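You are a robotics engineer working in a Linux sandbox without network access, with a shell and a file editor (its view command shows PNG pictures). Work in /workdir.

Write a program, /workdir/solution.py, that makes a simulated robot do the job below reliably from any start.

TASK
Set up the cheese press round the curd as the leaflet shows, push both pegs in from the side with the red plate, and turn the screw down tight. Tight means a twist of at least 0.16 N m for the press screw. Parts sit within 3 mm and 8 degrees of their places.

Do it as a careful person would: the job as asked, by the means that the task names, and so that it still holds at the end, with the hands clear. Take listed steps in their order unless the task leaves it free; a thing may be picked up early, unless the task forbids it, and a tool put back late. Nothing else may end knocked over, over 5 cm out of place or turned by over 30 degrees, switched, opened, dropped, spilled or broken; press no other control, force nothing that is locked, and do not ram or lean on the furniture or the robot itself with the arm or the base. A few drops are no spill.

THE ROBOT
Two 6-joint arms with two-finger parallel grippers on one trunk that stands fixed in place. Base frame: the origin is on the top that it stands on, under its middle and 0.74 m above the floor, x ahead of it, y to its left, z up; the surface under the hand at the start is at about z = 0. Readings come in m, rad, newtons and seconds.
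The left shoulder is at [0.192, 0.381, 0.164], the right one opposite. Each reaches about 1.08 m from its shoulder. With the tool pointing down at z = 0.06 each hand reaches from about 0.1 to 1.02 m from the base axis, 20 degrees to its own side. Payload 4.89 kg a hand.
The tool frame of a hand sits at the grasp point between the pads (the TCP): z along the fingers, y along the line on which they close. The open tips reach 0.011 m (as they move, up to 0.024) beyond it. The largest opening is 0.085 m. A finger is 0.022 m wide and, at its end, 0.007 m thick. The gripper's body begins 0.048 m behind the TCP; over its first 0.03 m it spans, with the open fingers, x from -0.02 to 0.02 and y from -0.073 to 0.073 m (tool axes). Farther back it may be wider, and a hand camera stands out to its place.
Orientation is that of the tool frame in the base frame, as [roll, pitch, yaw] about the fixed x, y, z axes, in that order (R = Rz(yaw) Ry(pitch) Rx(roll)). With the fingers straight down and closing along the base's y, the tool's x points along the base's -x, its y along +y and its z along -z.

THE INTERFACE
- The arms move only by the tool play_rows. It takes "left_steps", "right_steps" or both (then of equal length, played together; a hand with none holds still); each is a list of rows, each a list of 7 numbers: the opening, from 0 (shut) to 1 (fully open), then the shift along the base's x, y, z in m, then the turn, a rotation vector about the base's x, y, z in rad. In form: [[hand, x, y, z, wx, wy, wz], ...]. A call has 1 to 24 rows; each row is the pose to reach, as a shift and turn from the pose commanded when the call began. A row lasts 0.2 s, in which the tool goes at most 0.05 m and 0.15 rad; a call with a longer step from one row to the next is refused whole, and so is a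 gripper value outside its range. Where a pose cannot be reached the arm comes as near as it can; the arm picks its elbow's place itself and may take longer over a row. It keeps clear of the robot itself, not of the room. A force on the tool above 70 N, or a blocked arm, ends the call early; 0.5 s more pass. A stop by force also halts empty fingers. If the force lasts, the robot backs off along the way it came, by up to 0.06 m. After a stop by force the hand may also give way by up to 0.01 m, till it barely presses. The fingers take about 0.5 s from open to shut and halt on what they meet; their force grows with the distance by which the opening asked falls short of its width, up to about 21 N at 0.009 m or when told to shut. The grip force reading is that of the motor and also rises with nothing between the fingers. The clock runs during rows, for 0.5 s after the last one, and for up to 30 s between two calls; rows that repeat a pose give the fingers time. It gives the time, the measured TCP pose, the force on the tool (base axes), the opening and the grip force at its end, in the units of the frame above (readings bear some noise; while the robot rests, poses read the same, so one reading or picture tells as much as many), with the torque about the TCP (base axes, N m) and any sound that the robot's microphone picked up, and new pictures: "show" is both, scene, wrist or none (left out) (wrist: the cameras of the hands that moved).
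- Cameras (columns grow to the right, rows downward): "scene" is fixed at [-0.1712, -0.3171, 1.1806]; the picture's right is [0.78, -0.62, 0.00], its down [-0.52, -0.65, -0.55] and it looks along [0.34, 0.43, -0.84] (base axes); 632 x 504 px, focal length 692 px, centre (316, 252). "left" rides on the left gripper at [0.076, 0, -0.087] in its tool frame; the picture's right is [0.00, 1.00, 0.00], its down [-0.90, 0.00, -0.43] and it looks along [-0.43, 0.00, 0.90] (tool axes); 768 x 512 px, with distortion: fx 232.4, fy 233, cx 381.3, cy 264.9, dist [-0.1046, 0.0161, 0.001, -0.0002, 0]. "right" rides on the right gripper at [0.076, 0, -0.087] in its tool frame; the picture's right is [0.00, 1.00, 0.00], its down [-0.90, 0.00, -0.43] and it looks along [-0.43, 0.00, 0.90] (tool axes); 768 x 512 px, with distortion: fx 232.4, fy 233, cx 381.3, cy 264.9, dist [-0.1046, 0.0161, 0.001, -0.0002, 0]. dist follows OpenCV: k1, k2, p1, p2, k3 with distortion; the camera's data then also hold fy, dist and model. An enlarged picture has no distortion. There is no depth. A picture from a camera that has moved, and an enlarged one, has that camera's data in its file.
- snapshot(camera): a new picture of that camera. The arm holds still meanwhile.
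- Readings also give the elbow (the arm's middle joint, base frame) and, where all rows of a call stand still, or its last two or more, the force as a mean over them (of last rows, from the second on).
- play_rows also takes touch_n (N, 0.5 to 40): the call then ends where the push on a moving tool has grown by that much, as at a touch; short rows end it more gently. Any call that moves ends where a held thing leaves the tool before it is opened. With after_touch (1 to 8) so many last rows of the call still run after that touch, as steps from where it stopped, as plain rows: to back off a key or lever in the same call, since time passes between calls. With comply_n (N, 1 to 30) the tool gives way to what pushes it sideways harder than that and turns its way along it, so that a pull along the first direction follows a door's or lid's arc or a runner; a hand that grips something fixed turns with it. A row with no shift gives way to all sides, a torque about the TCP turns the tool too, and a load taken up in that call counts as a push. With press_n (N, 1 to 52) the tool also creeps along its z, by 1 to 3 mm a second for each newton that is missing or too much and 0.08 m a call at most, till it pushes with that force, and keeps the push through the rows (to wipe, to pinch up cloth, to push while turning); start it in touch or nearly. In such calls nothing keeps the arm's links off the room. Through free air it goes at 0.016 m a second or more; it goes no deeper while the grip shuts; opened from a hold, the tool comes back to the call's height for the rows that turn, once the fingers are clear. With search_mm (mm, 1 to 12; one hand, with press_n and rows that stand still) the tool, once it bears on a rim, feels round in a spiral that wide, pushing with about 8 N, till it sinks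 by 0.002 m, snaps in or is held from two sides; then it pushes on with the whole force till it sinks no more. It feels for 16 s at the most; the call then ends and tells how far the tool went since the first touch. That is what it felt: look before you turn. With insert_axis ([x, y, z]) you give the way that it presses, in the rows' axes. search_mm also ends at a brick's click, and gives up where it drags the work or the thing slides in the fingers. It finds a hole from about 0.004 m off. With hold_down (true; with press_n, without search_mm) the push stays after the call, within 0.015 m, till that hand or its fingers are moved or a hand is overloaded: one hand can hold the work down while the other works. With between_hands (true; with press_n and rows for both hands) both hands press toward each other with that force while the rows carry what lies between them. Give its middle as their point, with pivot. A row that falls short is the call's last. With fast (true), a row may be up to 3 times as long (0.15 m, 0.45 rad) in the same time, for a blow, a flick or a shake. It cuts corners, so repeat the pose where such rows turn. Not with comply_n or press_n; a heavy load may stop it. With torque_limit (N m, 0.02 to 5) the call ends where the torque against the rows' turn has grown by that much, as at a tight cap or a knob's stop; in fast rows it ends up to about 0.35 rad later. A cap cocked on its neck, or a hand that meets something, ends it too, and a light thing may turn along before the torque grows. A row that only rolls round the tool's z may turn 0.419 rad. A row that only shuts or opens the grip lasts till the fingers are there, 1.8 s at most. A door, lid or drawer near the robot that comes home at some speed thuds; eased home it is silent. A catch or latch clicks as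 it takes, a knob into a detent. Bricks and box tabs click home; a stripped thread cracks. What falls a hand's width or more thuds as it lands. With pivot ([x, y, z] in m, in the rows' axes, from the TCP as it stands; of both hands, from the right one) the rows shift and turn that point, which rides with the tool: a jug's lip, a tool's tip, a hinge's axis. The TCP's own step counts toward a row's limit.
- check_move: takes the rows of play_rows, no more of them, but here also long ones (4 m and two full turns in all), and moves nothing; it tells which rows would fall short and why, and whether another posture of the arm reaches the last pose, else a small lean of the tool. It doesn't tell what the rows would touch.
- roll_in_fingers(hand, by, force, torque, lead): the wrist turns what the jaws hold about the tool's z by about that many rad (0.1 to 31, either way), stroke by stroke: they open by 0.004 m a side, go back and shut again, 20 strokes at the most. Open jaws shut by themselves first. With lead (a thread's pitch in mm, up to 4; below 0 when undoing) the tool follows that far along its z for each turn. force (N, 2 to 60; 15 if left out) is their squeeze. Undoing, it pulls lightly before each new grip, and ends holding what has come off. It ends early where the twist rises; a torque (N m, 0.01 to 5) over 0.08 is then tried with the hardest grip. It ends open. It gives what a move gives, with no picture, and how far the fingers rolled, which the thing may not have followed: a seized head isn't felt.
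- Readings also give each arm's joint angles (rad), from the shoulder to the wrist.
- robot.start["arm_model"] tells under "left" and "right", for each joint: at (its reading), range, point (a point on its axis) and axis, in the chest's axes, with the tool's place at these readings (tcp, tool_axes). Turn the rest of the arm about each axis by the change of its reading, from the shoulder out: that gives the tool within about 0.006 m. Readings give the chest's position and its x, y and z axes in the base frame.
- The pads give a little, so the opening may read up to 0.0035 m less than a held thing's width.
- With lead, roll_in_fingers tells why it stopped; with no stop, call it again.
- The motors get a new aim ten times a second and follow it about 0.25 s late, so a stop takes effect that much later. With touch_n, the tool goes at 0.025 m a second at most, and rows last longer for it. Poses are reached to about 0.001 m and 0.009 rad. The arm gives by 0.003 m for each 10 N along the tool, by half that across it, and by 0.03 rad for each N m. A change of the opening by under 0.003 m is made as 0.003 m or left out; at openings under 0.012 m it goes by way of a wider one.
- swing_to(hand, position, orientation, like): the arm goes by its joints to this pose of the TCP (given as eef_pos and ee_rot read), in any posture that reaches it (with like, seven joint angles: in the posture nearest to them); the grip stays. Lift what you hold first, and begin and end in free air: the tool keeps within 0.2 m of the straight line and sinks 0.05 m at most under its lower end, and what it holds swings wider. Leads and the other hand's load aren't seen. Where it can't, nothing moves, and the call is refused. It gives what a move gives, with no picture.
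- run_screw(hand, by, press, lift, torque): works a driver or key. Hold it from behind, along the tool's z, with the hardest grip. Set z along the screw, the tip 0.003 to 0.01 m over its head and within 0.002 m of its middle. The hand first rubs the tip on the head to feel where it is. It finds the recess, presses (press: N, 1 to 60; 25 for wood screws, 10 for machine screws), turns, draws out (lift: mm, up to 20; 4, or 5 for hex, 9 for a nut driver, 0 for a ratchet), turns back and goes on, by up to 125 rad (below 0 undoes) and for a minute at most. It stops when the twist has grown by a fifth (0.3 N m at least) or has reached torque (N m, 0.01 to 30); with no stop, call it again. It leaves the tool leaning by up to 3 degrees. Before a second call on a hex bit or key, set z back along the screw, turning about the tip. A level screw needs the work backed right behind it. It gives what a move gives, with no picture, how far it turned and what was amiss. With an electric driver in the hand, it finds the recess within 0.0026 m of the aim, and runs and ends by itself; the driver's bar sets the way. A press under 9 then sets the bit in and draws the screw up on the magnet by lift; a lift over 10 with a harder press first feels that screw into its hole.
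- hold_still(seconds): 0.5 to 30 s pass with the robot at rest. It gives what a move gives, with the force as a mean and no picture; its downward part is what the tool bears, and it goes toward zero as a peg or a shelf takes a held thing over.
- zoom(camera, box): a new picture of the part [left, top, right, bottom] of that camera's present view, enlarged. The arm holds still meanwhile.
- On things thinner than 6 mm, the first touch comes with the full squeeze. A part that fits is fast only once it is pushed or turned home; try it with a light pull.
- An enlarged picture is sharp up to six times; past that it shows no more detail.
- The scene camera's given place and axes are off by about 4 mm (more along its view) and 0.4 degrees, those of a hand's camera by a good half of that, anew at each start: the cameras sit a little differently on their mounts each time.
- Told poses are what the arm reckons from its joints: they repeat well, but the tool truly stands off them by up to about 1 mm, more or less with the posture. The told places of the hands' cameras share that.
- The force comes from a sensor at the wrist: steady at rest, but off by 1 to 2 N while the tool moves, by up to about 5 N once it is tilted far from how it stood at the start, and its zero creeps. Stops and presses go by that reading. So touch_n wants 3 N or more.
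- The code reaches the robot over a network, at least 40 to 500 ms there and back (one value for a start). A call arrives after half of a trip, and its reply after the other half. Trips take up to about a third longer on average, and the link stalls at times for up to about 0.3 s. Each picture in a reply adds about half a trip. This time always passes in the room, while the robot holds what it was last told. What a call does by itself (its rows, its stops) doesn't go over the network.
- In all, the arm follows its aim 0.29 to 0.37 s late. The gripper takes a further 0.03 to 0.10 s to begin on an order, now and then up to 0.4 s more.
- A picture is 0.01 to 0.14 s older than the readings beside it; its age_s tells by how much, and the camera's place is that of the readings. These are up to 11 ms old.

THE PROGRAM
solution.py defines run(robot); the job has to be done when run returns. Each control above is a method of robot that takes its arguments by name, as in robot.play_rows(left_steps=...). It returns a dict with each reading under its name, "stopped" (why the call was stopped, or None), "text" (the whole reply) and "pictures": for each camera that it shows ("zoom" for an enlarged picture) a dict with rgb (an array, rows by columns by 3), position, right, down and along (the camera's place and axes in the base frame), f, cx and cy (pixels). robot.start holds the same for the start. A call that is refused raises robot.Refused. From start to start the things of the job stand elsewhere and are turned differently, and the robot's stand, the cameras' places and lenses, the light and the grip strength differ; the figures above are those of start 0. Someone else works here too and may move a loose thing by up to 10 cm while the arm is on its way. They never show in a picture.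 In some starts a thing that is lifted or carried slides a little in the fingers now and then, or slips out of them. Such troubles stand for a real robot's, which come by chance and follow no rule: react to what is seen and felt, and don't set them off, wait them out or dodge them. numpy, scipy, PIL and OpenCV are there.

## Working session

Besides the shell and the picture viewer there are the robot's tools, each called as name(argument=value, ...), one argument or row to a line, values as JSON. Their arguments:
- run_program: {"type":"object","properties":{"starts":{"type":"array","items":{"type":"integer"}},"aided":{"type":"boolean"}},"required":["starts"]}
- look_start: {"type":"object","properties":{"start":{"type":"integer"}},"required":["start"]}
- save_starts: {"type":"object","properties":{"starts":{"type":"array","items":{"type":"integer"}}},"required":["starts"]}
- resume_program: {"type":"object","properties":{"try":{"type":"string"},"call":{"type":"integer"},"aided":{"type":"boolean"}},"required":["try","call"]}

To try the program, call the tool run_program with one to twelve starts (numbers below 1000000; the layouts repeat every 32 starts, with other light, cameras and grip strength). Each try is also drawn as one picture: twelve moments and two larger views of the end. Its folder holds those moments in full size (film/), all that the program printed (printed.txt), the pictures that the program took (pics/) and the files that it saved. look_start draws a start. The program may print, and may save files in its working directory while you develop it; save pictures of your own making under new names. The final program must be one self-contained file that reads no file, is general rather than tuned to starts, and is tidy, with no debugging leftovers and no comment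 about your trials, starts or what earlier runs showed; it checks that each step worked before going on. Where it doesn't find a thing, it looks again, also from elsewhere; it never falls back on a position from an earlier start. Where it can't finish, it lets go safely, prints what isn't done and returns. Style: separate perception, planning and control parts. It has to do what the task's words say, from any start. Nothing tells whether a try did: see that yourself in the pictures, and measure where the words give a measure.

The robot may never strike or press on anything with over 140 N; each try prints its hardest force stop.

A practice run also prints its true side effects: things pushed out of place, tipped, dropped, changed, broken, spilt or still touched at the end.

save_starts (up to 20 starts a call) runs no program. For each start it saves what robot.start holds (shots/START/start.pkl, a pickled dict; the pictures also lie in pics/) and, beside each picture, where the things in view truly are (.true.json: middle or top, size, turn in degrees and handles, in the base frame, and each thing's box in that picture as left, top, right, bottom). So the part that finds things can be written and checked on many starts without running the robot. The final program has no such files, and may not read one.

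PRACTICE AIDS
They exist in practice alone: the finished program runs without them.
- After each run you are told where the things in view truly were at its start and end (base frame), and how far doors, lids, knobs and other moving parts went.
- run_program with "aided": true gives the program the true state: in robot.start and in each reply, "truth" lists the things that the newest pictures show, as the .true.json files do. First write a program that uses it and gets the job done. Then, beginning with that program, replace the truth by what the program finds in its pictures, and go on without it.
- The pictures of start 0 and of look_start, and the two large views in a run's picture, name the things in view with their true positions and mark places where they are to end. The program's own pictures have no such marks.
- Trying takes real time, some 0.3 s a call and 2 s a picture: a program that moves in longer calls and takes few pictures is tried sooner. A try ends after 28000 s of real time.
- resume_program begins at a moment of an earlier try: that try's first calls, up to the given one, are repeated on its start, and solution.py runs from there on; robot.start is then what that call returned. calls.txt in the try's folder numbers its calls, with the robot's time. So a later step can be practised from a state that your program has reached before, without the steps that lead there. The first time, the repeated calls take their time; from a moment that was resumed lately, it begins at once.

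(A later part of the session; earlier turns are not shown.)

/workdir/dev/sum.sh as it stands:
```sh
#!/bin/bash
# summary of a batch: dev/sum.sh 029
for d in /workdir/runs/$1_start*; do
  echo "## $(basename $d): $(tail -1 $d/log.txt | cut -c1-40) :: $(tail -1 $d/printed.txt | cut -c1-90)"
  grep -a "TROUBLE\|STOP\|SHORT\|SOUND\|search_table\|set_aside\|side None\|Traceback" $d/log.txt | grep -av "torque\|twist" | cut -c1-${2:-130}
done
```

run_program(
  starts=[40,48,32,33,35,39,43,46],
  aided=true,
)

```text
start 40: the program ran to its end; ended at 1902 s after 844 calls; force stops 0; side effects: none; picture: runs/038_start40/film.png
truly, at the start (base frame, m): cheese press base middle [0.345, -0.071, 0.021], turned -88.0 degrees; press post middle [0.328, -0.471, 0.096], turned 142.0 degrees; locking peg middle [0.215, -0.218, 0.006], turned 2.0 degrees; press post middle [0.397, -0.468, 0.096], turned 11.0 degrees; locking peg middle [0.351, -0.393, 0.006], turned -64.0 degrees; whey dish middle [0.256, 0.198, 0.012], turned 44.0 degrees; drainer middle [0.122, -0.066, 0.009], turned 84.0 degrees; round curd middle [0.564, 0.254, 0.018], turned 53.0 degrees; mould hoop middle [0.312, 0.376, 0.026], turned -74.0 degrees; follower middle [0.133, -0.181, 0.017], turned -95.0 degrees; pressure block middle [0.231, -0.295, 0.013], turned 77.0 degrees; cross beam middle [0.236, -0.013, 0.015], turned -90.0 degrees; press screw middle [0.582, -0.382, 0.016], turned 144.0 degrees; leaflet middle [0.599, -0.078, 0.133], turned -89.0 degrees; gingerbread man middle [0.46, -0.545, 0.045], turned -90.0 degrees; door gable middle [0.475, -0.675, 0.059], turned -90.0 degrees
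truly, at the end (base frame, m): cheese press base middle [0.345, -0.071, 0.021], turned -88.0 degrees; press post middle [0.348, -0.159, 0.107], turned -88.0 degrees; locking peg middle [0.344, -0.159, 0.182], turned -89.0 degrees; press post middle [0.343, 0.017, 0.107], turned 92.0 degrees; locking peg middle [0.338, 0.017, 0.182], turned 93.0 degrees; whey dish middle [0.346, -0.071, 0.048], turned 16.0 degrees; drainer middle [0.346, -0.07, 0.049], turned 100.0 degrees; round curd middle [0.346, -0.07, 0.063], turned 8.0 degrees; mould hoop middle [0.346, -0.071, 0.071], turned -148.0 degrees; follower middle [0.346, -0.071, 0.097], turned -108.0 degrees; pressure block middle [0.345, -0.071, 0.115], turned 111.0 degrees; cross beam middle [0.345, -0.071, 0.169], turned -89.0 degrees; press screw middle [0.345, -0.071, 0.173], turned 47.0 degrees; door gable middle [0.475, -0.675, 0.059], turned -90.0 degrees; side wall middle [0.375, -0.675, 0.038], turned -90.0 degrees; yellow lollipop middle [0.355, -0.557, 0.037], turned -90.0 degrees
truly, parts that move: hall door turns from 0 (shut) to 100 (open) degrees: 69 at the start, 69 to 69 on the way, 69 at the end
trouble: the peg slipped out of the right hand
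trouble: the peg slipped out of the right hand
trouble: the peg slipped out of the left hand
trouble: the screw would not go into its place
the press is set up, pegged and tight

start 48: the program ran to its end; ended at 1339 s after 571 calls; force stops 0; side effects: none; picture: runs/038_start48/film.png
truly, at the start (base frame, m): cheese press base middle [0.338, 0.013, 0.021], turned -90.0 degrees; press post middle [0.448, -0.06, 0.096], turned -111.0 degrees; locking peg middle [0.39, -0.373, 0.006], turned -120.0 degrees; press post middle [0.287, -0.212, 0.017], turned 65.0 degrees; locking peg middle [0.236, -0.24, 0.006], turned -46.0 degrees; whey dish middle [0.268, 0.229, 0.012], turned -3.0 degrees; drainer middle [0.229, 0.365, 0.009], turned 167.0 degrees; round curd middle [0.555, 0.369, 0.018], turned -115.0 degrees; mould hoop middle [0.45, 0.201, 0.026], turned 102.0 degrees; follower middle [0.188, -0.157, 0.017], turned -12.0 degrees; pressure block middle [0.32, -0.133, 0.013], turned -97.0 degrees; cross beam middle [0.144, 0.013, 0.015], turned 60.0 degrees; press screw middle [0.381, -0.181, 0.016], turned 176.0 degrees; leaflet middle [0.621, 0.046, 0.133], turned -90.0 degrees; gingerbread man middle [0.46, -0.445, 0.045], turned -90.0 degrees; door gable middle [0.475, -0.575, 0.059], turned -90.0 degrees
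truly, at the end (base frame, m): cheese press base middle [0.338, 0.013, 0.021], turned -90.0 degrees; press post middle [0.338, -0.076, 0.107], turned -90.0 degrees; locking peg middle [0.334, -0.076, 0.182], turned -89.0 degrees; press post middle [0.338, 0.101, 0.107], turned -90.0 degrees; locking peg middle [0.332, 0.101, 0.182], turned -89.0 degrees; whey dish middle [0.338, 0.013, 0.048], turned -18.0 degrees; drainer middle [0.338, 0.012, 0.049], turned 106.0 degrees; round curd middle [0.339, 0.012, 0.063], turned -162.0 degrees; mould hoop middle [0.339, 0.012, 0.071], turned 72.0 degrees; follower middle [0.339, 0.013, 0.097], turned 17.0 degrees; pressure block middle [0.339, 0.012, 0.115], turned -83.0 degrees; cross beam middle [0.338, 0.012, 0.169], turned 90.0 degrees; press screw middle [0.338, 0.012, 0.173], turned -124.0 degrees; door gable middle [0.475, -0.575, 0.059], turned -90.0 degrees; side wall middle [0.375, -0.575, 0.038], turned -90.0 degrees; leaflet middle [0.619, -0.815, 0.133], turned -90.0 degrees
trouble: the dish slipped out of the left hand
trouble: the dish slipped out of the left hand
trouble: the left hand's grip was unsteady
the press is set up, pegged and tight

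start 32: the program ran to its end; ended at 1208 s after 586 calls; force stops 0; side effects: none; picture: runs/038_start32/film.png
truly, at the start (base frame, m): cheese press base middle [0.361, 0.31, 0.021], turned -93.0 degrees; press post middle [0.243, 0.046, 0.096], turned -158.0 degrees; locking peg middle [0.264, 0.142, 0.006], turned 11.0 degrees; press post middle [0.145, 0.092, 0.096], turned -155.0 degrees; locking peg middle [0.14, -0.036, 0.006], turned 98.0 degrees; whey dish middle [0.188, 0.529, 0.012], turned 19.0 degrees; drainer middle [0.226, 0.714, 0.009], turned 7.0 degrees; round curd middle [0.515, 0.611, 0.018], turned -93.0 degrees; mould hoop middle [0.42, 0.503, 0.026], turned 135.0 degrees; follower middle [0.118, 0.295, 0.017], turned 111.0 degrees; pressure block middle [0.095, 0.189, 0.013], turned -154.0 degrees; cross beam middle [0.249, 0.319, 0.015], turned -90.0 degrees; press screw middle [0.516, 0.08, 0.016], turned 165.0 degrees; curd saucer middle [0.41, 0.635, 0.004], turned -90.0 degrees; post holder middle [0.445, 0.06, 0.017], turned -90.0 degrees; yellow lollipop middle [0.355, -0.157, 0.037], turned -90.0 degrees
truly, at the end (base frame, m): cheese press base middle [0.361, 0.31, 0.021], turned -93.0 degrees; press post middle [0.356, 0.222, 0.107], turned 87.0 degrees; locking peg middle [0.352, 0.222, 0.182], turned -93.0 degrees; press post middle [0.366, 0.397, 0.107], turned -93.0 degrees; locking peg middle [0.362, 0.398, 0.182], turned -92.0 degrees; whey dish middle [0.361, 0.31, 0.048], turned -57.0 degrees; drainer middle [0.361, 0.309, 0.049], turned -71.0 degrees; round curd middle [0.361, 0.31, 0.063], turned -127.0 degrees; mould hoop middle [0.362, 0.309, 0.071], turned 102.0 degrees; follower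 middle [0.362, 0.309, 0.097], turned 138.0 degrees; pressure block middle [0.362, 0.309, 0.115], turned -172.0 degrees; cross beam middle [0.361, 0.309, 0.169], turned -93.0 degrees; press screw middle [0.361, 0.309, 0.173], turned 149.0 degrees; curd saucer middle [0.41, 0.635, 0.004], turned -90.0 degrees; garden board middle [0.38, -0.515, 0.011], turned -90.0 degrees; leaflet middle [0.618, -0.515, 0.133], turned -90.0 degrees
trouble: the dish slipped out of the left hand
trouble: the beam slipped out of the left hand
trouble: the screw does not seem to sit right
the press is set up, pegged and tight

start 33: the program ran to its end; ended at 1085 s after 513 calls; force stops 0; side effects: none; picture: runs/038_start33/film.png
truly, at the start (base frame, m): cheese press base middle [0.376, 0.031, 0.021], turned 15.0 degrees; press post middle [0.315, -0.121, 0.096], turned -19.0 degrees; locking peg middle [0.396, -0.112, 0.006], turned -137.0 degrees; press post middle [0.265, -0.248, 0.096], turned -39.0 degrees; locking peg middle [0.534, -0.378, 0.006], turned -99.0 degrees; whey dish middle [0.236, 0.225, 0.012], turned -92.0 degrees; drainer middle [0.222, 0.345, 0.009], turned 94.0 degrees; round curd middle [0.31, 0.347, 0.018], turned -177.0 degrees; mould hoop middle [0.383, 0.191, 0.026], turned -150.0 degrees; follower middle [0.119, -0.179, 0.017], turned -117.0 degrees; cross beam middle [0.164, 0.021, 0.015], turned -106.0 degrees; press screw middle [0.358, -0.301, 0.016], turned 150.0 degrees; leaflet middle [0.629, 0.057, 0.133], turned -90.0 degrees; gingerbread man middle [0.46, -0.445, 0.045], turned -90.0 degrees; post holder middle [0.446, -0.24, 0.017], turned -90.0 degrees; yellow lollipop middle [0.355, -0.457, 0.037], turned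 -90.0 degrees
truly, at the end (base frame, m): cheese press base middle [0.376, 0.031, 0.021], turned 15.0 degrees; press post middle [0.292, 0.008, 0.107], turned 15.0 degrees; locking peg middle [0.463, 0.05, 0.182], turned 16.0 degrees; press post middle [0.461, 0.053, 0.107], turned 15.0 degrees; locking peg middle [0.293, 0.003, 0.182], turned 16.0 degrees; whey dish middle [0.377, 0.03, 0.048], turned -92.0 degrees; drainer middle [0.377, 0.03, 0.049], turned 49.0 degrees; round curd middle [0.377, 0.03, 0.063], turned 140.0 degrees; mould hoop middle [0.377, 0.031, 0.071], turned -151.0 degrees; follower middle [0.377, 0.031, 0.097], turned -87.0 degrees; pressure block middle [0.378, 0.032, 0.115], turned -31.0 degrees; cross beam middle [0.377, 0.031, 0.169], turned -165.0 degrees; press screw middle [0.377, 0.031, 0.173], turned -156.0 degrees; door gable middle [0.475, -0.575, 0.059], turned -90.0 degrees; side wall middle [0.375, -0.575, 0.038], turned -90.0 degrees; garden board middle [0.38, -0.815, 0.011], turned -90.0 degrees
trouble: the hoop has to be taken another way
trouble: the hoop has to be taken another way
the press is set up, pegged and tight

start 35: the program ran to its end; ended at 1322 s after 612 calls; force stops 0; side effects: none; picture: runs/038_start35/film.png
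truly, at the start (base frame, m): cheese press base middle [0.362, 0.306, 0.021], turned -88.0 degrees; press post middle [0.083, -0.067, 0.096], turned -154.0 degrees; locking peg middle [0.556, -0.041, 0.006], turned -53.0 degrees; press post middle [0.477, 0.369, 0.096], turned -69.0 degrees; locking peg middle [0.214, 0.15, 0.006], turned -59.0 degrees; whey dish middle [0.262, 0.543, 0.012], turned -87.0 degrees; drainer middle [0.144, 0.682, 0.009], turned -149.0 degrees; round curd middle [0.315, 0.67, 0.018], turned -103.0 degrees; mould hoop middle [0.392, 0.51, 0.026], turned 113.0 degrees; follower middle [0.155, 0.266, 0.017], turned 77.0 degrees; pressure block middle [0.332, 0.085, 0.013], turned -179.0 degrees; cross beam middle [0.239, 0.333, 0.015], turned -86.0 degrees; press screw middle [0.248, 0.065, 0.016], turned -95.0 degrees; post holder middle [0.445, 0.06, 0.017], turned -90.0 degrees; gingerbread man middle [0.46, -0.145, 0.045], turned -90.0 degrees; yellow lollipop middle [0.355, -0.157, 0.037], turned -90.0 degrees
truly, at the end (base frame, m): cheese press base middle [0.362, 0.306, 0.021], turned -88.0 degrees; press post middle [0.365, 0.218, 0.107], turned -88.0 degrees; locking peg middle [0.353, 0.393, 0.182], turned -85.0 degrees; press post middle [0.358, 0.394, 0.107], turned -88.0 degrees; locking peg middle [0.361, 0.217, 0.182], turned -86.0 degrees; whey dish middle [0.362, 0.305, 0.048], turned -145.0 degrees; drainer middle [0.363, 0.305, 0.049], turned 108.0 degrees; round curd middle [0.363, 0.306, 0.063], turned -162.0 degrees; mould hoop middle [0.363, 0.306, 0.071], turned 86.0 degrees; follower middle [0.364, 0.305, 0.097], turned 108.0 degrees; pressure block middle [0.364, 0.305, 0.115], turned -147.0 degrees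; cross beam middle [0.361, 0.306, 0.169], turned -88.0 degrees; press screw middle [0.361, 0.306, 0.173], turned 19.0 degrees; curd saucer middle [0.41, 0.635, 0.004], turned -90.0 degrees; garden board middle [0.38, -0.515, 0.011], turned -90.0 degrees; leaflet middle [0.618, -0.515, 0.133], turned -90.0 degrees
the press is set up, pegged and tight

start 39: the program ran to its end; ended at 1174 s after 521 calls; force stops 0; side effects: none; picture: runs/038_start39/film.png
truly, at the start (base frame, m): cheese press base middle [0.368, 0.017, 0.021], turned -87.0 degrees; press post middle [0.381, -0.247, 0.096], turned 0.0 degrees; locking peg middle [0.175, -0.217, 0.006], turned -151.0 degrees; press post middle [0.483, -0.071, 0.096], turned 132.0 degrees; locking peg middle [0.315, -0.249, 0.006], turned 56.0 degrees; whey dish middle [0.291, 0.228, 0.012], turned -90.0 degrees; drainer middle [0.164, 0.252, 0.009], turned -145.0 degrees; round curd middle [0.438, 0.213, 0.018], turned 53.0 degrees; mould hoop middle [0.301, 0.457, 0.026], turned 136.0 degrees; follower middle [0.335, -0.159, 0.017], turned 17.0 degrees; pressure block middle [0.44, -0.373, 0.013], turned 154.0 degrees; cross beam middle [0.241, -0.071, 0.015], turned 86.0 degrees; press screw middle [0.035, -0.177, 0.016], turned -81.0 degrees; leaflet middle [0.627, 0.066, 0.133], turned -90.0 degrees; gingerbread man middle [0.46, -0.445, 0.045], turned -90.0 degrees; post holder middle [0.445, -0.24, 0.017], turned -90.0 degrees
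truly, at the end (base frame, m): cheese press base middle [0.368, 0.017, 0.021], turned -86.0 degrees; press post middle [0.374, -0.071, 0.107], turned 93.0 degrees; locking peg middle [0.358, 0.104, 0.182], turned -86.0 degrees; press post middle [0.363, 0.105, 0.107], turned 94.0 degrees; locking peg middle [0.369, -0.071, 0.182], turned -86.0 degrees; whey dish middle [0.369, 0.017, 0.048], turned -101.0 degrees; drainer middle [0.37, 0.017, 0.049], turned -156.0 degrees; round curd middle [0.371, 0.017, 0.063], turned 42.0 degrees; mould hoop middle [0.37, 0.016, 0.071], turned 50.0 degrees; follower middle [0.37, 0.016, 0.097], turned 35.0 degrees; pressure block middle [0.37, 0.016, 0.115], turned -157.0 degrees; cross beam middle [0.369, 0.017, 0.169], turned 94.0 degrees; press screw middle [0.369, 0.017, 0.173], turned -154.0 degrees; door gable middle [0.475, -0.575, 0.059], turned -90.0 degrees; side wall middle [0.375, -0.575, 0.038], turned -90.0 degrees; leaflet middle [0.618, -0.815, 0.133], turned -90.0 degrees
the press is set up, pegged and tight

start 43: the program ran to its end; ended at 1252 s after 567 calls; force stops 0; side effects: none; picture: runs/038_start43/film.png
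truly, at the start (base frame, m): cheese press base middle [0.379, 0.006, 0.021], turned -87.0 degrees; press post middle [0.597, -0.195, 0.096], turned 55.0 degrees; locking peg middle [0.334, -0.168, 0.006], turned 30.0 degrees; press post middle [0.518, -0.251, 0.096], turned -2.0 degrees; locking peg middle [0.172, -0.354, 0.006], turned 21.0 degrees; whey dish middle [0.228, 0.267, 0.012], turned 82.0 degrees; round curd middle [0.368, 0.247, 0.018], turned 173.0 degrees; mould hoop middle [0.454, 0.202, 0.026], turned -12.0 degrees; follower middle [0.117, -0.114, 0.017], turned -76.0 degrees; pressure block middle [0.347, -0.267, 0.013], turned 120.0 degrees; cross beam middle [0.234, 0.016, 0.015], turned -70.0 degrees; press screw middle [0.245, -0.252, 0.016], turned 168.0 degrees; leaflet middle [0.619, 0.055, 0.133], turned -90.0 degrees; post holder middle [0.445, -0.24, 0.017], turned -90.0 degrees; gingerbread man middle [0.46, -0.445, 0.045], turned -90.0 degrees; curd saucer middle [0.41, 0.335, 0.004], turned -90.0 degrees
truly, at the end (base frame, m): cheese press base middle [0.379, 0.006, 0.021], turned -87.0 degrees; press post middle [0.374, 0.094, 0.107], turned 93.0 degrees; locking peg middle [0.379, -0.083, 0.182], turned -86.0 degrees; press post middle [0.383, -0.082, 0.107], turned 93.0 degrees; locking peg middle [0.369, 0.093, 0.182], turned -86.0 degrees; whey dish middle [0.379, 0.005, 0.048], turned 71.0 degrees; drainer middle [0.379, 0.005, 0.049], turned 89.0 degrees; round curd middle [0.379, 0.005, 0.063], turned 146.0 degrees; mould hoop middle [0.38, 0.006, 0.071], turned -39.0 degrees; follower middle [0.38, 0.006, 0.097], turned -43.0 degrees; pressure block middle [0.38, 0.006, 0.115], turned 153.0 degrees; cross beam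 middle [0.379, 0.006, 0.169], turned -87.0 degrees; press screw middle [0.379, 0.006, 0.173], turned 158.0 degrees; door gable middle [0.475, -0.575, 0.059], turned -90.0 degrees; side wall middle [0.375, -0.575, 0.038], turned -90.0 degrees; garden board middle [0.38, -0.815, 0.011], turned -90.0 degrees
trouble: the left arm could not go all the way
the press is set up, pegged and tight

start 46: the program ran to its end; ended at 1191 s after 552 calls; force stops 0; side effects: none; picture: runs/038_start46/film.png
truly, at the start (base frame, m): cheese press base middle [0.337, 0.225, 0.021], turned -87.0 degrees; press post middle [0.466, 0.157, 0.096], turned 36.0 degrees; locking peg middle [0.34, -0.134, 0.006], turned 83.0 degrees; press post middle [0.365, 0.045, 0.096], turned -63.0 degrees; locking peg middle [0.553, -0.169, 0.006], turned -63.0 degrees; whey dish middle [0.248, 0.421, 0.012], turned -89.0 degrees; drainer middle [0.275, 0.573, 0.009], turned 68.0 degrees; round curd middle [0.55, 0.586, 0.018], turned -52.0 degrees; mould hoop middle [0.448, 0.413, 0.026], turned 99.0 degrees; follower middle [0.268, 0.042, 0.017], turned 97.0 degrees; pressure block middle [0.126, 0.028, 0.013], turned 142.0 degrees; cross beam middle [0.123, 0.174, 0.015], turned 44.0 degrees; press screw middle [0.293, -0.038, 0.016], turned -82.0 degrees; post holder middle [0.445, -0.04, 0.017], turned -90.0 degrees; leaflet middle [0.615, 0.283, 0.133], turned -89.0 degrees; curd saucer middle [0.41, 0.535, 0.004], turned -90.0 degrees
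truly, at the end (base frame, m): cheese press base middle [0.337, 0.225, 0.021], turned -87.0 degrees; press post middle [0.341, 0.137, 0.107], turned 92.0 degrees; locking peg middle [0.337, 0.137, 0.182], turned -86.0 degrees; press post middle [0.333, 0.313, 0.107], turned 92.0 degrees; locking peg middle [0.328, 0.313, 0.182], turned -86.0 degrees; whey dish middle [0.338, 0.225, 0.048], turned -145.0 degrees; drainer middle [0.338, 0.225, 0.049], turned -4.0 degrees; round curd middle [0.339, 0.225, 0.063], turned -94.0 degrees; mould hoop middle [0.338, 0.225, 0.071], turned 71.0 degrees; follower middle [0.338, 0.225, 0.097], turned 130.0 degrees; pressure block middle [0.337, 0.225, 0.115], turned -171.0 degrees; cross beam middle [0.337, 0.225, 0.169], turned 92.0 degrees; press screw middle [0.337, 0.225, 0.173], turned 25.0 degrees; garden board middle [0.38, -0.615, 0.011], turned -90.0 degrees; leaflet middle [0.619, -0.615, 0.133], turned -90.0 degrees; curd saucer middle [0.41, 0.535, 0.004], turned -90.0 degrees
the press is set up, pegged and tight
```

```bash
cd /workdir && dev/sum.sh 038 150
```

```text
## 038_start32: [586 1208s c216] END :: the press is set up, pegged and tight
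[91 210s c99]   STOP play_rows stopped in row 6 (left hand): the held thing left the tool; the commanded pose is now the measured one
[92 214s c99] TROUBLE the dish slipped out of the left hand
[307 586s c168]   STOP play_rows stopped in row 4 (left hand): the held thing left the tool; the commanded pose is now the measured one
[308 588s c168] TROUBLE the beam slipped out of the left hand
[439 829s c195] TROUBLE the screw does not seem to sit right
## 038_start33: [513 1085s c215] END :: the press is set up, pegged and tight
[150 328s c130] TROUBLE the hoop has to be taken another way
[156 345s c134] TROUBLE the hoop has to be taken another way
## 038_start35: [612 1322s c214] END :: the press is set up, pegged and tight
## 038_start39: [521 1174s c205] END :: the press is set up, pegged and tight
## 038_start40: [844 1902s c399] END :: the press is set up, pegged and tight
[326 679s c226]   STOP play_rows stopped in row 4 (right hand): the held thing left the tool; the commanded pose is now the measured one
[327 682s c226] TROUBLE the peg slipped out of the right hand
[384 805s c242]   STOP play_rows stopped in row 5 (right hand): the held thing left the tool; the commanded pose is now the measured one
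[384 805s c242]   SOUND thud
[385 808s c242] TROUBLE the peg slipped out of the right hand
[407 861s c250]   STOP play_rows stopped in row 17 (left hand): the held thing left the tool; the commanded pose is now the measured one
[407 861s c250]   SOUND thud
[408 867s c250] TROUBLE the peg slipped out of the left hand
[446 974s c287] == screw screw right cost 3.19 g1.00 w12/30 tilt 14 side None at [ 0.582 -0.382  0.017] park -1.0
[547 1132s c316] TROUBLE the screw would not go into its place
[547 1132s c316] -- set_aside 
## 038_start43: [567 1252s c273] END :: the press is set up, pegged and tight
[327 669s c203]   SHORT [-4.5 11.  23.5] [1.26 0.65 1.58 2.69 1.59 0.04]
[328 670s c203] TROUBLE the left arm could not go all the way
[329 674s c215] == peg peg right cost 8.01 g2.79 w8/26 tilt 51 side None at [ 0.172 -0.354  0.006] park -1.0
## 038_start46: [552 1191s c198] END :: the press is set up, pegged and tight
## 038_start48: [571 1339s c258] END :: the press is set up, pegged and tight
[83 227s c88]   STOP play_rows stopped in row 4 (left hand): the held thing left the tool; the commanded pose is now the measured one
[84 230s c88] TROUBLE the dish slipped out of the left hand
[104 297s c109]   STOP play_rows stopped in row 5 (left hand): the held thing left the tool; the commanded pose is now the measured one
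[105 300s c109] TROUBLE the dish slipped out of the left hand
[177 479s c171]   STOP play_rows stopped in row 4 (left hand): the held thing left the tool; the commanded pose is now the measured one
[178 482s c171] TROUBLE the left hand's grip was unsteady
[215 546s c200] == follower post right cost 4.08 g1.65 w28/46 tilt 29 side None at [ 0.286 -0.212  0.019] park -1.0
```

```bash
cd /workdir && ls -la --time-style=full-iso runs/038_start40/log.txt runs/038_start40/solution.py runs/038_start48/log.txt; awk -F'[][ ]' '$2>=310 && $2<=600' runs/038_start40/log.txt | cut -c1-150
```

```text
-rw-r--r-- 1 agent agent  32282 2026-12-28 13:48:02.499060945 +0000 runs/038_start40/log.txt
-rw-r--r-- 1 agent agent 152702 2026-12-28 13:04:11.130217887 +0000 runs/038_start40/solution.py
-rw-r--r-- 1 agent agent  21317 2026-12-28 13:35:52.906541835 +0000 runs/038_start48/log.txt
[312 654s c223]     go touch 4 -> True off[-0.1  0.2  5.9] F[-0.5  0.   0.3] gap 36.0
[312 654s c223]   pushed beam [-1.1  0.2  1.2]
[316 661s c223]     refit beam 0.93 v1 d[-0.3  0.3  0. ] r1 e[-0.5  0.2  0.4]
[316 661s c223]   seat beam True [-1.1  0.7  1.4]
[316 661s c226] == peg peg right cost 2.30 g0.35 w16/34 tilt 26 side 1 at [ 0.216 -0.217  0.007] park -1.0
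[319 669s c226]     refit peg 0.96 v1 d[-0.3 -0.6 -0.9] r4 e[0.3 0.1 0.3]
[321 671s c226]     refit peg 0.96 v1 d[-0.   0.2  0.3] r1 e[0.3 0.4 0.5]
[323 675s c226]     go touch 5 -> False off[0.1 0.1 0.2] F[ 0.7  0.7 -1.2] gap 33.5
[324 677s c226]     grip gap 15.5 f37.6
[326 679s c226]   STOP play_rows stopped in row 4 (right hand): the held thing left the tool; the commanded pose is now the measured one
[327 682s c226]     grip gap 0.0 f30.8
[327 682s c226] TROUBLE the peg slipped out of the right hand
[327 682s c226] -- look_again [ 0.215 -0.218  0.066]
[337 712s c228]     refit rest 0.67 v4 d[-0.5 -0.2 -0.1] r4 e[ 0.6  0.1 -0.1]
[337 712s c230] |     found | peg 0.95 [ 0.21 -0.2 ]
[337 712s c233] == peg peg right cost 1.99 g0.35 w16/34 tilt 26 side 1 at [ 0.214 -0.204  0.007] park -1.0
[340 723s c233]     refit peg 0.96 v1 d[-0.3  0.2 -0.2] r1 e[-0.5  0.9 -0.7]
[342 725s c233]     refit peg 0.96 v1 d[ 0.3 -0.1  0.4] r1 e[-0.2  0.8 -0.3]
[344 729s c233]     go touch 5 -> False off[ 0.2 -0.2 -0.1] F[ 0.7  0.6 -1.2] gap 34.1
[345 731s c233]     grip gap 16.1 f37.8
[348 734s c233]     held peg 0.90 d[-0.  -0.3  0.1] r[  0. -10.   5.] e[-0.   0.8 -0.5]
[351 738s c234]     held peg 0.95 d[-0.2 -0.3  0.2] r[  1. -14.   1.] e[ 0.6 -0.2  0.3]
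[351 738s c234]     refit beam 0.60 v2 d[0. 0. 0.] r0 e[-1.1  0.2  0.4]
[351 738s c234]     refit base 0.84 v2 d[0. 0. 0.] r0 e[-0.2  0.7  0.8]
[352 738s c238]     relocate_press True
[352 738s c238]     refit post 0.88 v2 d[ 0.  -0.7 -0. ] r43 e[-0.   0.2  1.4]
[352 738s c238]     refit beam 0.54 v2 d[0.4 0.  0. ] r4 e[-0.4  0.4 -0. ]
[355 745s c238]     held peg 0.94 d[ 0.1 -0.2 -0.2] r[ -0. -13.   6.] e[0.6 0.5 0.5]
[355 745s c238]     refit beam 0.76 v2 d[0.1 0.  0.1] r2 e[-0.2  0.4  0. ]
[355 745s c239]     refit post 0.72 v2 d[-1.1  0.1 -0.1] r17 e[-1.2  0.3  1.4]
[355 745s c239]     refit beam 0.75 v2 d[-0.  0.  0.] r0 e[-0.3  0.4  0.1]
[357 752s c239]     go touch 5 -> False off[-0.8 -0.4 -0.6] F[-1.2  0.8 -0.9] gap 16.1
[357 752s c239]   pushed peg [-0.2  0.7  1.5]
[361 758s c239]     refit peg 0.89 v1 d[-0.7  0.2 -1.1] r16 e[ 0.3 -0.   0.2]
[361 758s c239]   seat peg True [ 0.5  1.7 15.4]
[362 758s c239]     refit post 0.80 v1 d[ 1.   0.2 -0. ] r23 e[-0.1  0.5  1.4]
[362 758s c239]     refit beam 0.92 v1 d[ 0.7 -0.5  0.1] r5 e[0.4 0.9 0.1]
[362 758s c239]     refit peg 0.93 v1 d[-0.   0.1 -0.1] r1 e[0.3 0.1 0.1]
[362 758s c239]   peg gap 1.6
[362 758s c239] -- push_home 
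[363 761s c240]     grip gap 0.0 f30.4
[366 768s c240]     go touch 4 -> False off[-0.4 -0.5 -0.4] F[-0.9  0.3  0.1] gap 0.0
[370 777s c240]     refit post 0.79 v1 d[-0.2  0.  -0. ] r6 e[-0.3  0.5  1.4]
[370 777s c240]     refit beam 0.89 v1 d[-0.3 -0.2 -0. ] r2 e[0.1 0.7 0.1]
[370 777s c240]     refit peg 0.94 v1 d[-0.  -0.1 -0. ] r5 e[-0.1  0.   0.1]
[370 777s c240]   peg gap -0.1
[370 777s c242] == peg peg right cost 2.15 g0.35 w16/34 tilt 26 side -1 at [ 0.352 -0.392  0.007] park -1.0
[374 787s c242]     refit peg 0.96 v1 d[-0.4 -0.3 -0.3] r2 e[0.8 0.5 0.3]
[376 789s c242]     refit peg 0.96 v1 d[-0.1 -0.   0.4] r1 e[0.7 0.5 0.7]
[378 794s c242]     go touch 5 -> False off[ 0.4 -0.4 -0.2] F[-0.5  0.9 -1.4] gap 34.1
[379 796s c242]     grip gap 15.5 f38.1
[382 799s c242]     held peg 0.89 d[-0.7 -0.4  0.2] r[ 1. -8.  1.] e[0.2 0.7 0.2]
[384 805s c242]   STOP play_rows stopped in row 5 (right hand): the held thing left the tool; the commanded pose is now the measured one
[384 805s c242]   SOUND thud
[385 808s c242]     grip gap 0.0 f30.6
[385 808s c242] TROUBLE the peg slipped out of the right hand
[385 808s c242] -- look_again [0.277 0.016 0.184]
[394 830s c247] |     found | peg 0.91 [0.19 0.01]
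[394 830s c249] == peg peg left cost 2.21 g0.35 w16/34 tilt 26 side -1 at [0.193 0.013 0.006] park -1.0
[398 850s c250]     refit peg 0.96 v1 d[-0.1 -0.  -0.2] r4 e[-0.5  0.5 -1. ]
[400 852s c250]     refit peg 0.96 v1 d[-0.   0.1  0.3] r1 e[-0.5  0.7 -0.6]
[402 856s c250]     go touch 5 -> False off[ 0.2 -0.3  0. ] F[-0.4  0.   1.4] gap 34.1
[403 858s c250]     grip gap 16.1 f37.8
[406 861s c250]     held peg 0.91 d[-0.4  0.1  0.2] r[  0. -19.  -4.] e[-0.9 -0.2 -0.7]
[407 861s c250]   STOP play_rows stopped in row 17 (left hand): the held thing left the tool; the commanded pose is now the measured one
[407 861s c250]   SOUND thud
[408 867s c250]     grip gap 0.0 f29.9
[408 867s c250] TROUBLE the peg slipped out of the left hand
[408 867s c250] -- look_again [ 0.25  -0.004  0.132]
[419 896s c255] |     found | peg 0.94 [ 0.26 -0.07]
[419 896s c280] == peg peg left cost 8.47 g2.30 w16/20 tilt 10 side -1 at [ 0.258 -0.067  0.006] park -1.0
[425 943s c281]     refit peg 0.96 v1 d[-0.4  0.2  1. ] r3 e[-0.8  0.1 -0.4]
[427 945s c281]     refit peg 0.96 v1 d[0.1 0.4 0. ] r2 e[-0.7  0.5 -0.3]
[429 950s c281]     go touch 5 -> False off[ 0.2 -0.6  0.1] F[-0.2 -0.1  0.5] gap 20.1
[430 951s c281]     grip gap 15.5 f37.9
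[433 955s c281]     held peg 0.88 d[-0.4 -0.1  0.1] r[-1. -7. 12.] e[0.1 0.7 0.6]
[436 958s c281]     held peg 0.93 d[-0.3 -0.3 -0. ] r[ 1. -9.  5.] e[-0.5  0.5  0.3]
[436 958s c282]     refit beam 0.83 v2 d[-0.5 -0.2  0.1] r7 e[ 0.   0.4 -0.5]
[436 958s c282]     refit post 0.71 v2 d[-1.   0.2 -0.2] r22 e[-1.3  1.   1.2]
[436 958s c282]     refit beam 0.84 v2 d[-0.1  0.   0.1] r0 e[-0.1  0.4 -0.4]
[439 961s c282]     held peg 0.93 d[-0.2 -0.3 -0.2] r[  1. -12.   3.] e[ 0.3 -0.   0.5]
[439 961s c282]     refit beam 0.87 v2 d[-0.1  0.1  0. ] r2 e[-0.2  0.5 -0.3]
[439 961s c282]     refit post 0.78 v2 d[ 0.2 -0.6 -0.4] r22 e[-1.1  0.4  0.8]
[439 961s c282]     refit beam 0.87 v2 d[-0. -0.  0.] r0 e[-0.2  0.5 -0.3]
[441 968s c282]     go touch 5 -> False off[ 0.1  0.  -0.5] F[-1.  -0.2 -0.1] gap 15.5
[441 968s c282]   pushed peg [-1.2  0.4  4.4]
[445 974s c282]     refit peg 0.91 v1 d[-0.8 -0.4 -0.6] r6 e[0.1 0.  0.4]
[445 974s c282]   seat peg True [-0.4  1.   1.9]
[446 974s c283]     refit post 0.87 v1 d[ 0.4  0.2 -0. ] r17 e[-0.7 -0.3  0.8]
[446 974s c283]     refit beam 0.91 v1 d[ 0.2 -0.1  0.1] r1 e[-0.  -0.6 -0.2]
[446 974s c283]     refit peg 0.92 v1 d[-0.   0.1 -0. ] r0 e[0.1 0.1 0.4]
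[446 974s c283]   peg gap -0.1
[446 974s c287] == screw screw right cost 3.19 g1.00 w12/30 tilt 14 side None at [ 0.582 -0.382  0.017] park -1.0
[450 990s c288]     refit screw 0.83 v1 d[-0.3 -0.2 -0.1] r40 e[-0.4  0.1  0.8]
[452 992s c288]     refit screw 0.89 v1 d[ 0.3 -0.3  0.1] r9 e[-0.1 -0.2  0.8]
[454 997s c288]     go touch 5 -> False off[ 0.1 -0.1 -0.2] F[-0.9  0.1  0.4] gap 30.1
[455 998s c288]     grip gap 11.5 f37.0
[458 1002s c289]     held screw 0.86 d[ 0.3  0.1 -0.1] r[-0.  4. -5.] e[-0.4 -0.   1.7]
[463 1014s c290]     held screw 0.87 d[ 0.2  0.3 -0.1] r[  9. -27.  -4.] e[-0.   0.6  1.7]
[467 1017s c291]     held screw 0.88 d[ 0.2  0.2 -0.2] r[  9. -27.  -3.] e[0.2 0.4 1. ]
[469 1021s c291]     go touch 4 -> True off[-0.1 -0.2  8.4] F[-0.1  1.  -0.3] gap 11.5
[469 1021s c291]   pushed screw [1.4 0.2 2.8]
[473 1027s c291]     refit screw 0.83 v1 d[ 0.5 -0.   0.2] r20 e[-0.6  0.8  0.9]
[473 1027s c292] == screw screw right cost 1.57 g0.40 w52/70 tilt 1 side 0 at [ 0.16  -0.14   0.017] park -1.0
[477 1037s c292]     refit screw 0.76 v1 d[-0.2  0.1 -0.2] r84 e[-0.8  0.9  0.7]
[479 1039s c293]     refit screw 0.74 v1 d[0. 0. 0.] r0 e[-0.8  0.9  0.7]
[480 1039s c294] |     found | screw 0.77 [ 0.16 -0.14]
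[480 1039s c294]     relocate True
[482 1046s c294]     go touch 5 -> False off[ 0.1 -0.1  0. ] F[-1.1  0.6  0.1] gap 69.1
[483 1047s c294]     grip gap 52.1 f37.5
[486 1051s c295]     held screw 0.81 d[-2.  -0.3  3.2] r[-501.  -63. -166.] e[ 0.1 -1.9 -2.8]
[490 1058s c295]     look covers 0.90 f194
[491 1058s c296]     held screw 0.82 d[ 0.7 -0.3  2.4] r[-501.  -37. -157.] e[ 1.9  0.9 -1.1]
[491 1058s c296]     held screw 0.87 d[ 0.2  0.1 -0.3] r[-494.  -11. -171.] e[3.1 1.3 1.1]
[491 1058s c297]     refit beam 0.92 v3 d[0.2 0.1 0. ] r5 e[ 0.2 -0.5 -0.1]
[491 1058s c297]     refit beam 0.92 v3 d[ 0.  0. -0.] r0 e[ 0.2 -0.5 -0.1]
[494 1062s c297]     look covers 0.92 f194
[495 1062s c298]     held screw 0.80 d[ 0.4 -0.3 -0.3] r[ -2.  23. -10.] e[-0.4 -0.5 -0.1]
[495 1062s c298]     held screw 0.85 d[ 0.2 -0.  -0.3] r[-1.  0. -1.] e[2.9 0.5 0.8]
[495 1062s c299]     refit beam 0.90 v3 d[-0.2 -0.2  0.2] r1 e[-0.  -0.7  0.1]
[495 1062s c299]     refit beam 0.90 v3 d[-0.1 -0.   0. ] r1 e[-0.1 -0.7  0.1]
[497 1068s c299]     go touch 4 -> True off[ 0.1  0.1 52.1] F[1.6 0.9 1. ] gap 52.1
[498 1070s c299]     go touch 8 -> True off[-0.   0.1 52.1] F[2.2 1.5 0.8] gap 52.1
[498 1070s c299]   pushed screw [45.1  0.2  3.2]
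[502 1073s c299]     look covers 0.90 f194
[503 1073s c300]     held screw 0.82 d[ 0.3 -0.4 -0.1] r[ -2.  11. -10.] e[-0.1  0.2 -0. ]
[503 1073s c301]     held screw 0.86 d[-0.1 -0.  -0. ] r[-1.  3. -1.] e[3.  1.2 0.9]
[503 1073s c301]     refit beam 0.92 v3 d[ 0.  -0.1 -0.1] r3 e[-0.1 -0.8  0.1]
[503 1073s c301]     refit beam 0.92 v3 d[ 0. -0. -0.] r0 e[-0.1 -0.8  0.1]
[506 1077s c301]     look covers 0.92 f194
[507 1077s c302]     held screw 0.81 d[ 0.3 -0.4 -0.4] r[ -2.  22. -10.] e[-0.3  0.2 -0.3]
[507 1077s c303]     held screw 0.86 d[ 0.3  0.  -0.3] r[-1.  1.  1.] e[2.6 1.2 0.4]
[507 1077s c303]     refit beam 0.90 v3 d[-0.1  0.2 -0.1] r3 e[-0.1 -0.6 -0.1]
[507 1077s c303]     refit beam 0.90 v3 d[ 0.  0. -0.] r0 e[-0.1 -0.6 -0.1]
[509 1083s c303]     go touch 4 -> True off[-0.1  0.2 52.1] F[2.  1.1 0.8] gap 52.1
[510 1084s c303]     go touch 8 -> True off[-0.2  0.1 52.1] F[2.6 1.6 1.1] gap 52.1
[510 1084s c303]   pushed screw [45.2  0.2  5.3]
[514 1088s c303]     look covers 0.90 f194
[515 1088s c304]     held screw 0.82 d[ 0.2 -0.3 -0.2] r[ -2.  20. -11.] e[ 0.2 -0.6  0.1]
[515 1088s c305]     held screw 0.87 d[-0.2  0.   0.3] r[ -0. -10.  -1.] e[3.2 0.4 0.9]
[515 1088s c305]     refit beam 0.91 v3 d[ 0.3 -0.3 -0. ] r1 e[ 0.2 -0.9 -0.1]
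[515 1088s c305]     refit beam 0.91 v3 d[ 0.  0. -0.] r0 e[ 0.2 -0.9 -0.1]
[518 1092s c305]     look covers 0.92 f194
[519 1092s c306]     held screw 0.80 d[ 0.8 -0.3  2.4] r[-501.  -43. -158.] e[ 1.6  0.9 -1.7]
[519 1092s c307]     held screw 0.86 d[ 0.1  0.  -0.2] r[-1.  5.  0.] e[2.4 1.2 0.4]
[519 1092s c307]     refit beam 0.90 v3 d[-0.3  0.2 -0.1] r1 e[-0.1 -0.8 -0.2]
[519 1092s c307]     refit beam 0.90 v3 d[ 0.  0. -0.] r0 e[-0.1 -0.8 -0.2]
[521 1098s c307]     go touch 4 -> True off[ 0.3 -0.4 52.3] F[2.2 1.  1.2] gap 52.1
[522 1099s c307]     go touch 8 -> True off[-0.  -0.6 52.3] F[2.1 1.4 0.4] gap 52.1
[522 1099s c307]   pushed screw [45.3  0.9  5.6]
[526 1103s c308]     look covers 0.90 f194
[527 1103s c308]     held screw 0.81 d[ 0.2 -0.4 -0.2] r[ -1.  19. -11.] e[0.  0.3 0. ]
[527 1103s c309]     held screw 0.87 d[-0.1 -0.   0.2] r[-1. -2. -1.] e[3.1 1.3 0.8]
[527 1103s c309]     refit beam 0.92 v3 d[0.3 0.1 0.2] r2 e[ 0.2 -0.7  0. ]
[527 1103s c310]     refit beam 0.92 v3 d[-0.  0.  0.] r0 e[ 0.1 -0.7  0. ]
[530 1108s c310]     look covers 0.92 f194
[531 1108s c310]     held screw 0.82 d[ 0.3 -0.4 -0.3] r[ -1.  23. -10.] e[-0.2  0.1 -0. ]
[531 1108s c311]     held screw 0.86 d[ 0.1 -0.  -0.2] r[-1. 11.  0.] e[2.8 1.1 0.8]
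[531 1108s c312]     refit beam 0.90 v3 d[-0.2  0.   0. ] r1 e[-0.  -0.7  0.1]
[531 1108s c312]     refit beam 0.90 v3 d[-0.  0.  0.] r0 e[-0.  -0.7  0.1]
[533 1113s c312]     go touch 4 -> True off[-0.5  0.7 52.4] F[1.8 2.  1.8] gap 52.1
[534 1115s c312]     go touch 8 -> True off[-0.8  0.5 52.4] F[1.9 1.8 1.1] gap 52.1
[534 1115s c312]   pushed screw [45.4  0.4  4.5]
[538 1118s c312]     look covers 0.90 f194
[539 1118s c313]     held screw 0.82 d[ 0.7 -0.3  2.4] r[-501.  -43. -159.] e[ 2.1  0.4 -1.6]
[539 1118s c314]     held screw 0.87 d[-0.1  0.   0.3] r[ -1. -12.  -0.] e[3.1 0.7 0.5]
[539 1118s c314]     refit beam 0.92 v3 d[ 0.1  0.1 -0.2] r0 e[ 0.1  0.5 -0.1]
[539 1118s c314]     refit beam 0.92 v3 d[ 0.  0. -0.] r0 e[ 0.1  0.5 -0.1]
[542 1123s c314]     look covers 0.92 f194
[543 1123s c315]     held screw 0.81 d[ 0.4 -0.3 -0.4] r[ -3.  25. -10.] e[-0.7 -0.  -0.7]
[543 1123s c316]     held screw 0.86 d[ 0.2  0.  -0.2] r[-1. -0. -0.] e[2.4 1.  0.1]
[543 1123s c316]     refit beam 0.89 v3 d[-0.2 -0.4 -0. ] r2 e[-0.1  0.1 -0.1]
[543 1123s c316]     refit beam 0.88 v3 d[-0. -0.  0.] r0 e[-0.1  0.1 -0.1]
[545 1128s c316]     go touch 4 -> True off[ 0.5  0.5 52.2] F[2.1 1.2 0.5] gap 52.1
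[546 1130s c316]     go touch 8 -> True off[ 0.2  0.2 52.2] F[1.6 0.8 1.7] gap 52.1
[546 1130s c316]   pushed screw [45.2  1.2  6.9]
[547 1132s c316] TROUBLE the screw would not go into its place
[547 1132s c316] -- set_aside 
[550 1142s c316]     go touch 4 -> True off[ 0.4  0.3 18.7] F[-0.7  0.9  0.9] gap 52.1
[553 1148s c317] -- look_again [ 0.16  -0.12   0.016]
[567 1188s c321] -- look_again [ 0.345 -0.071  0.138]
[577 1212s c328] == screw screw left cost 1.41 g0.40 w52/70 tilt 1 side 0 at [ 0.16  -0.116  0.015] park -1.0
[582 1234s c328]     refit screw 0.70 v1 d[0. 0. 0.] r0 e[ 0.4 -0.5 -0.9]
[583 1234s c330] |     found | screw 0.75 [ 0.16 -0.12]
[583 1234s c330]     relocate True
[585 1238s c331]     refit screw 0.68 v1 d[0. 0. 0.] r0 e[ 0.3  0.3 -0.1]
[586 1238s c333] |     found | screw 0.63 [ 0.16 -0.12]
[586 1238s c333]     relocate True
[588 1245s c333]     go touch 5 -> False off[ 0.1 -0.  -0.7] F[-0.3 -0.1  0.6] gap 70.1
[589 1247s c333]     grip gap 52.1 f38.5
[592 1250s c333]     held screw 0.75 d[-0.2  0.1  0. ] r[ 1. 18. -0.] e[-0.4  0.8  0. ]
[596 1258s c333]     look covers 0.90 f194
[597 1258s c334]     held screw 0.79 d[-0.2  0.2  1.4] r[  1. -16.   3.] e[ 1.  -1.3 -1. ]
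[597 1258s c334]     refit beam 0.85 v3 d[-0.6  0.3 -0.2] r2 e[-0.3 -0.3 -0.3]
[597 1258s c334]     refit beam 0.85 v3 d[ 0.1 -0.1 -0. ] r0 e[-0.2 -0.3 -0.4]
[600 1261s c335]     look covers 0.92 f219
```

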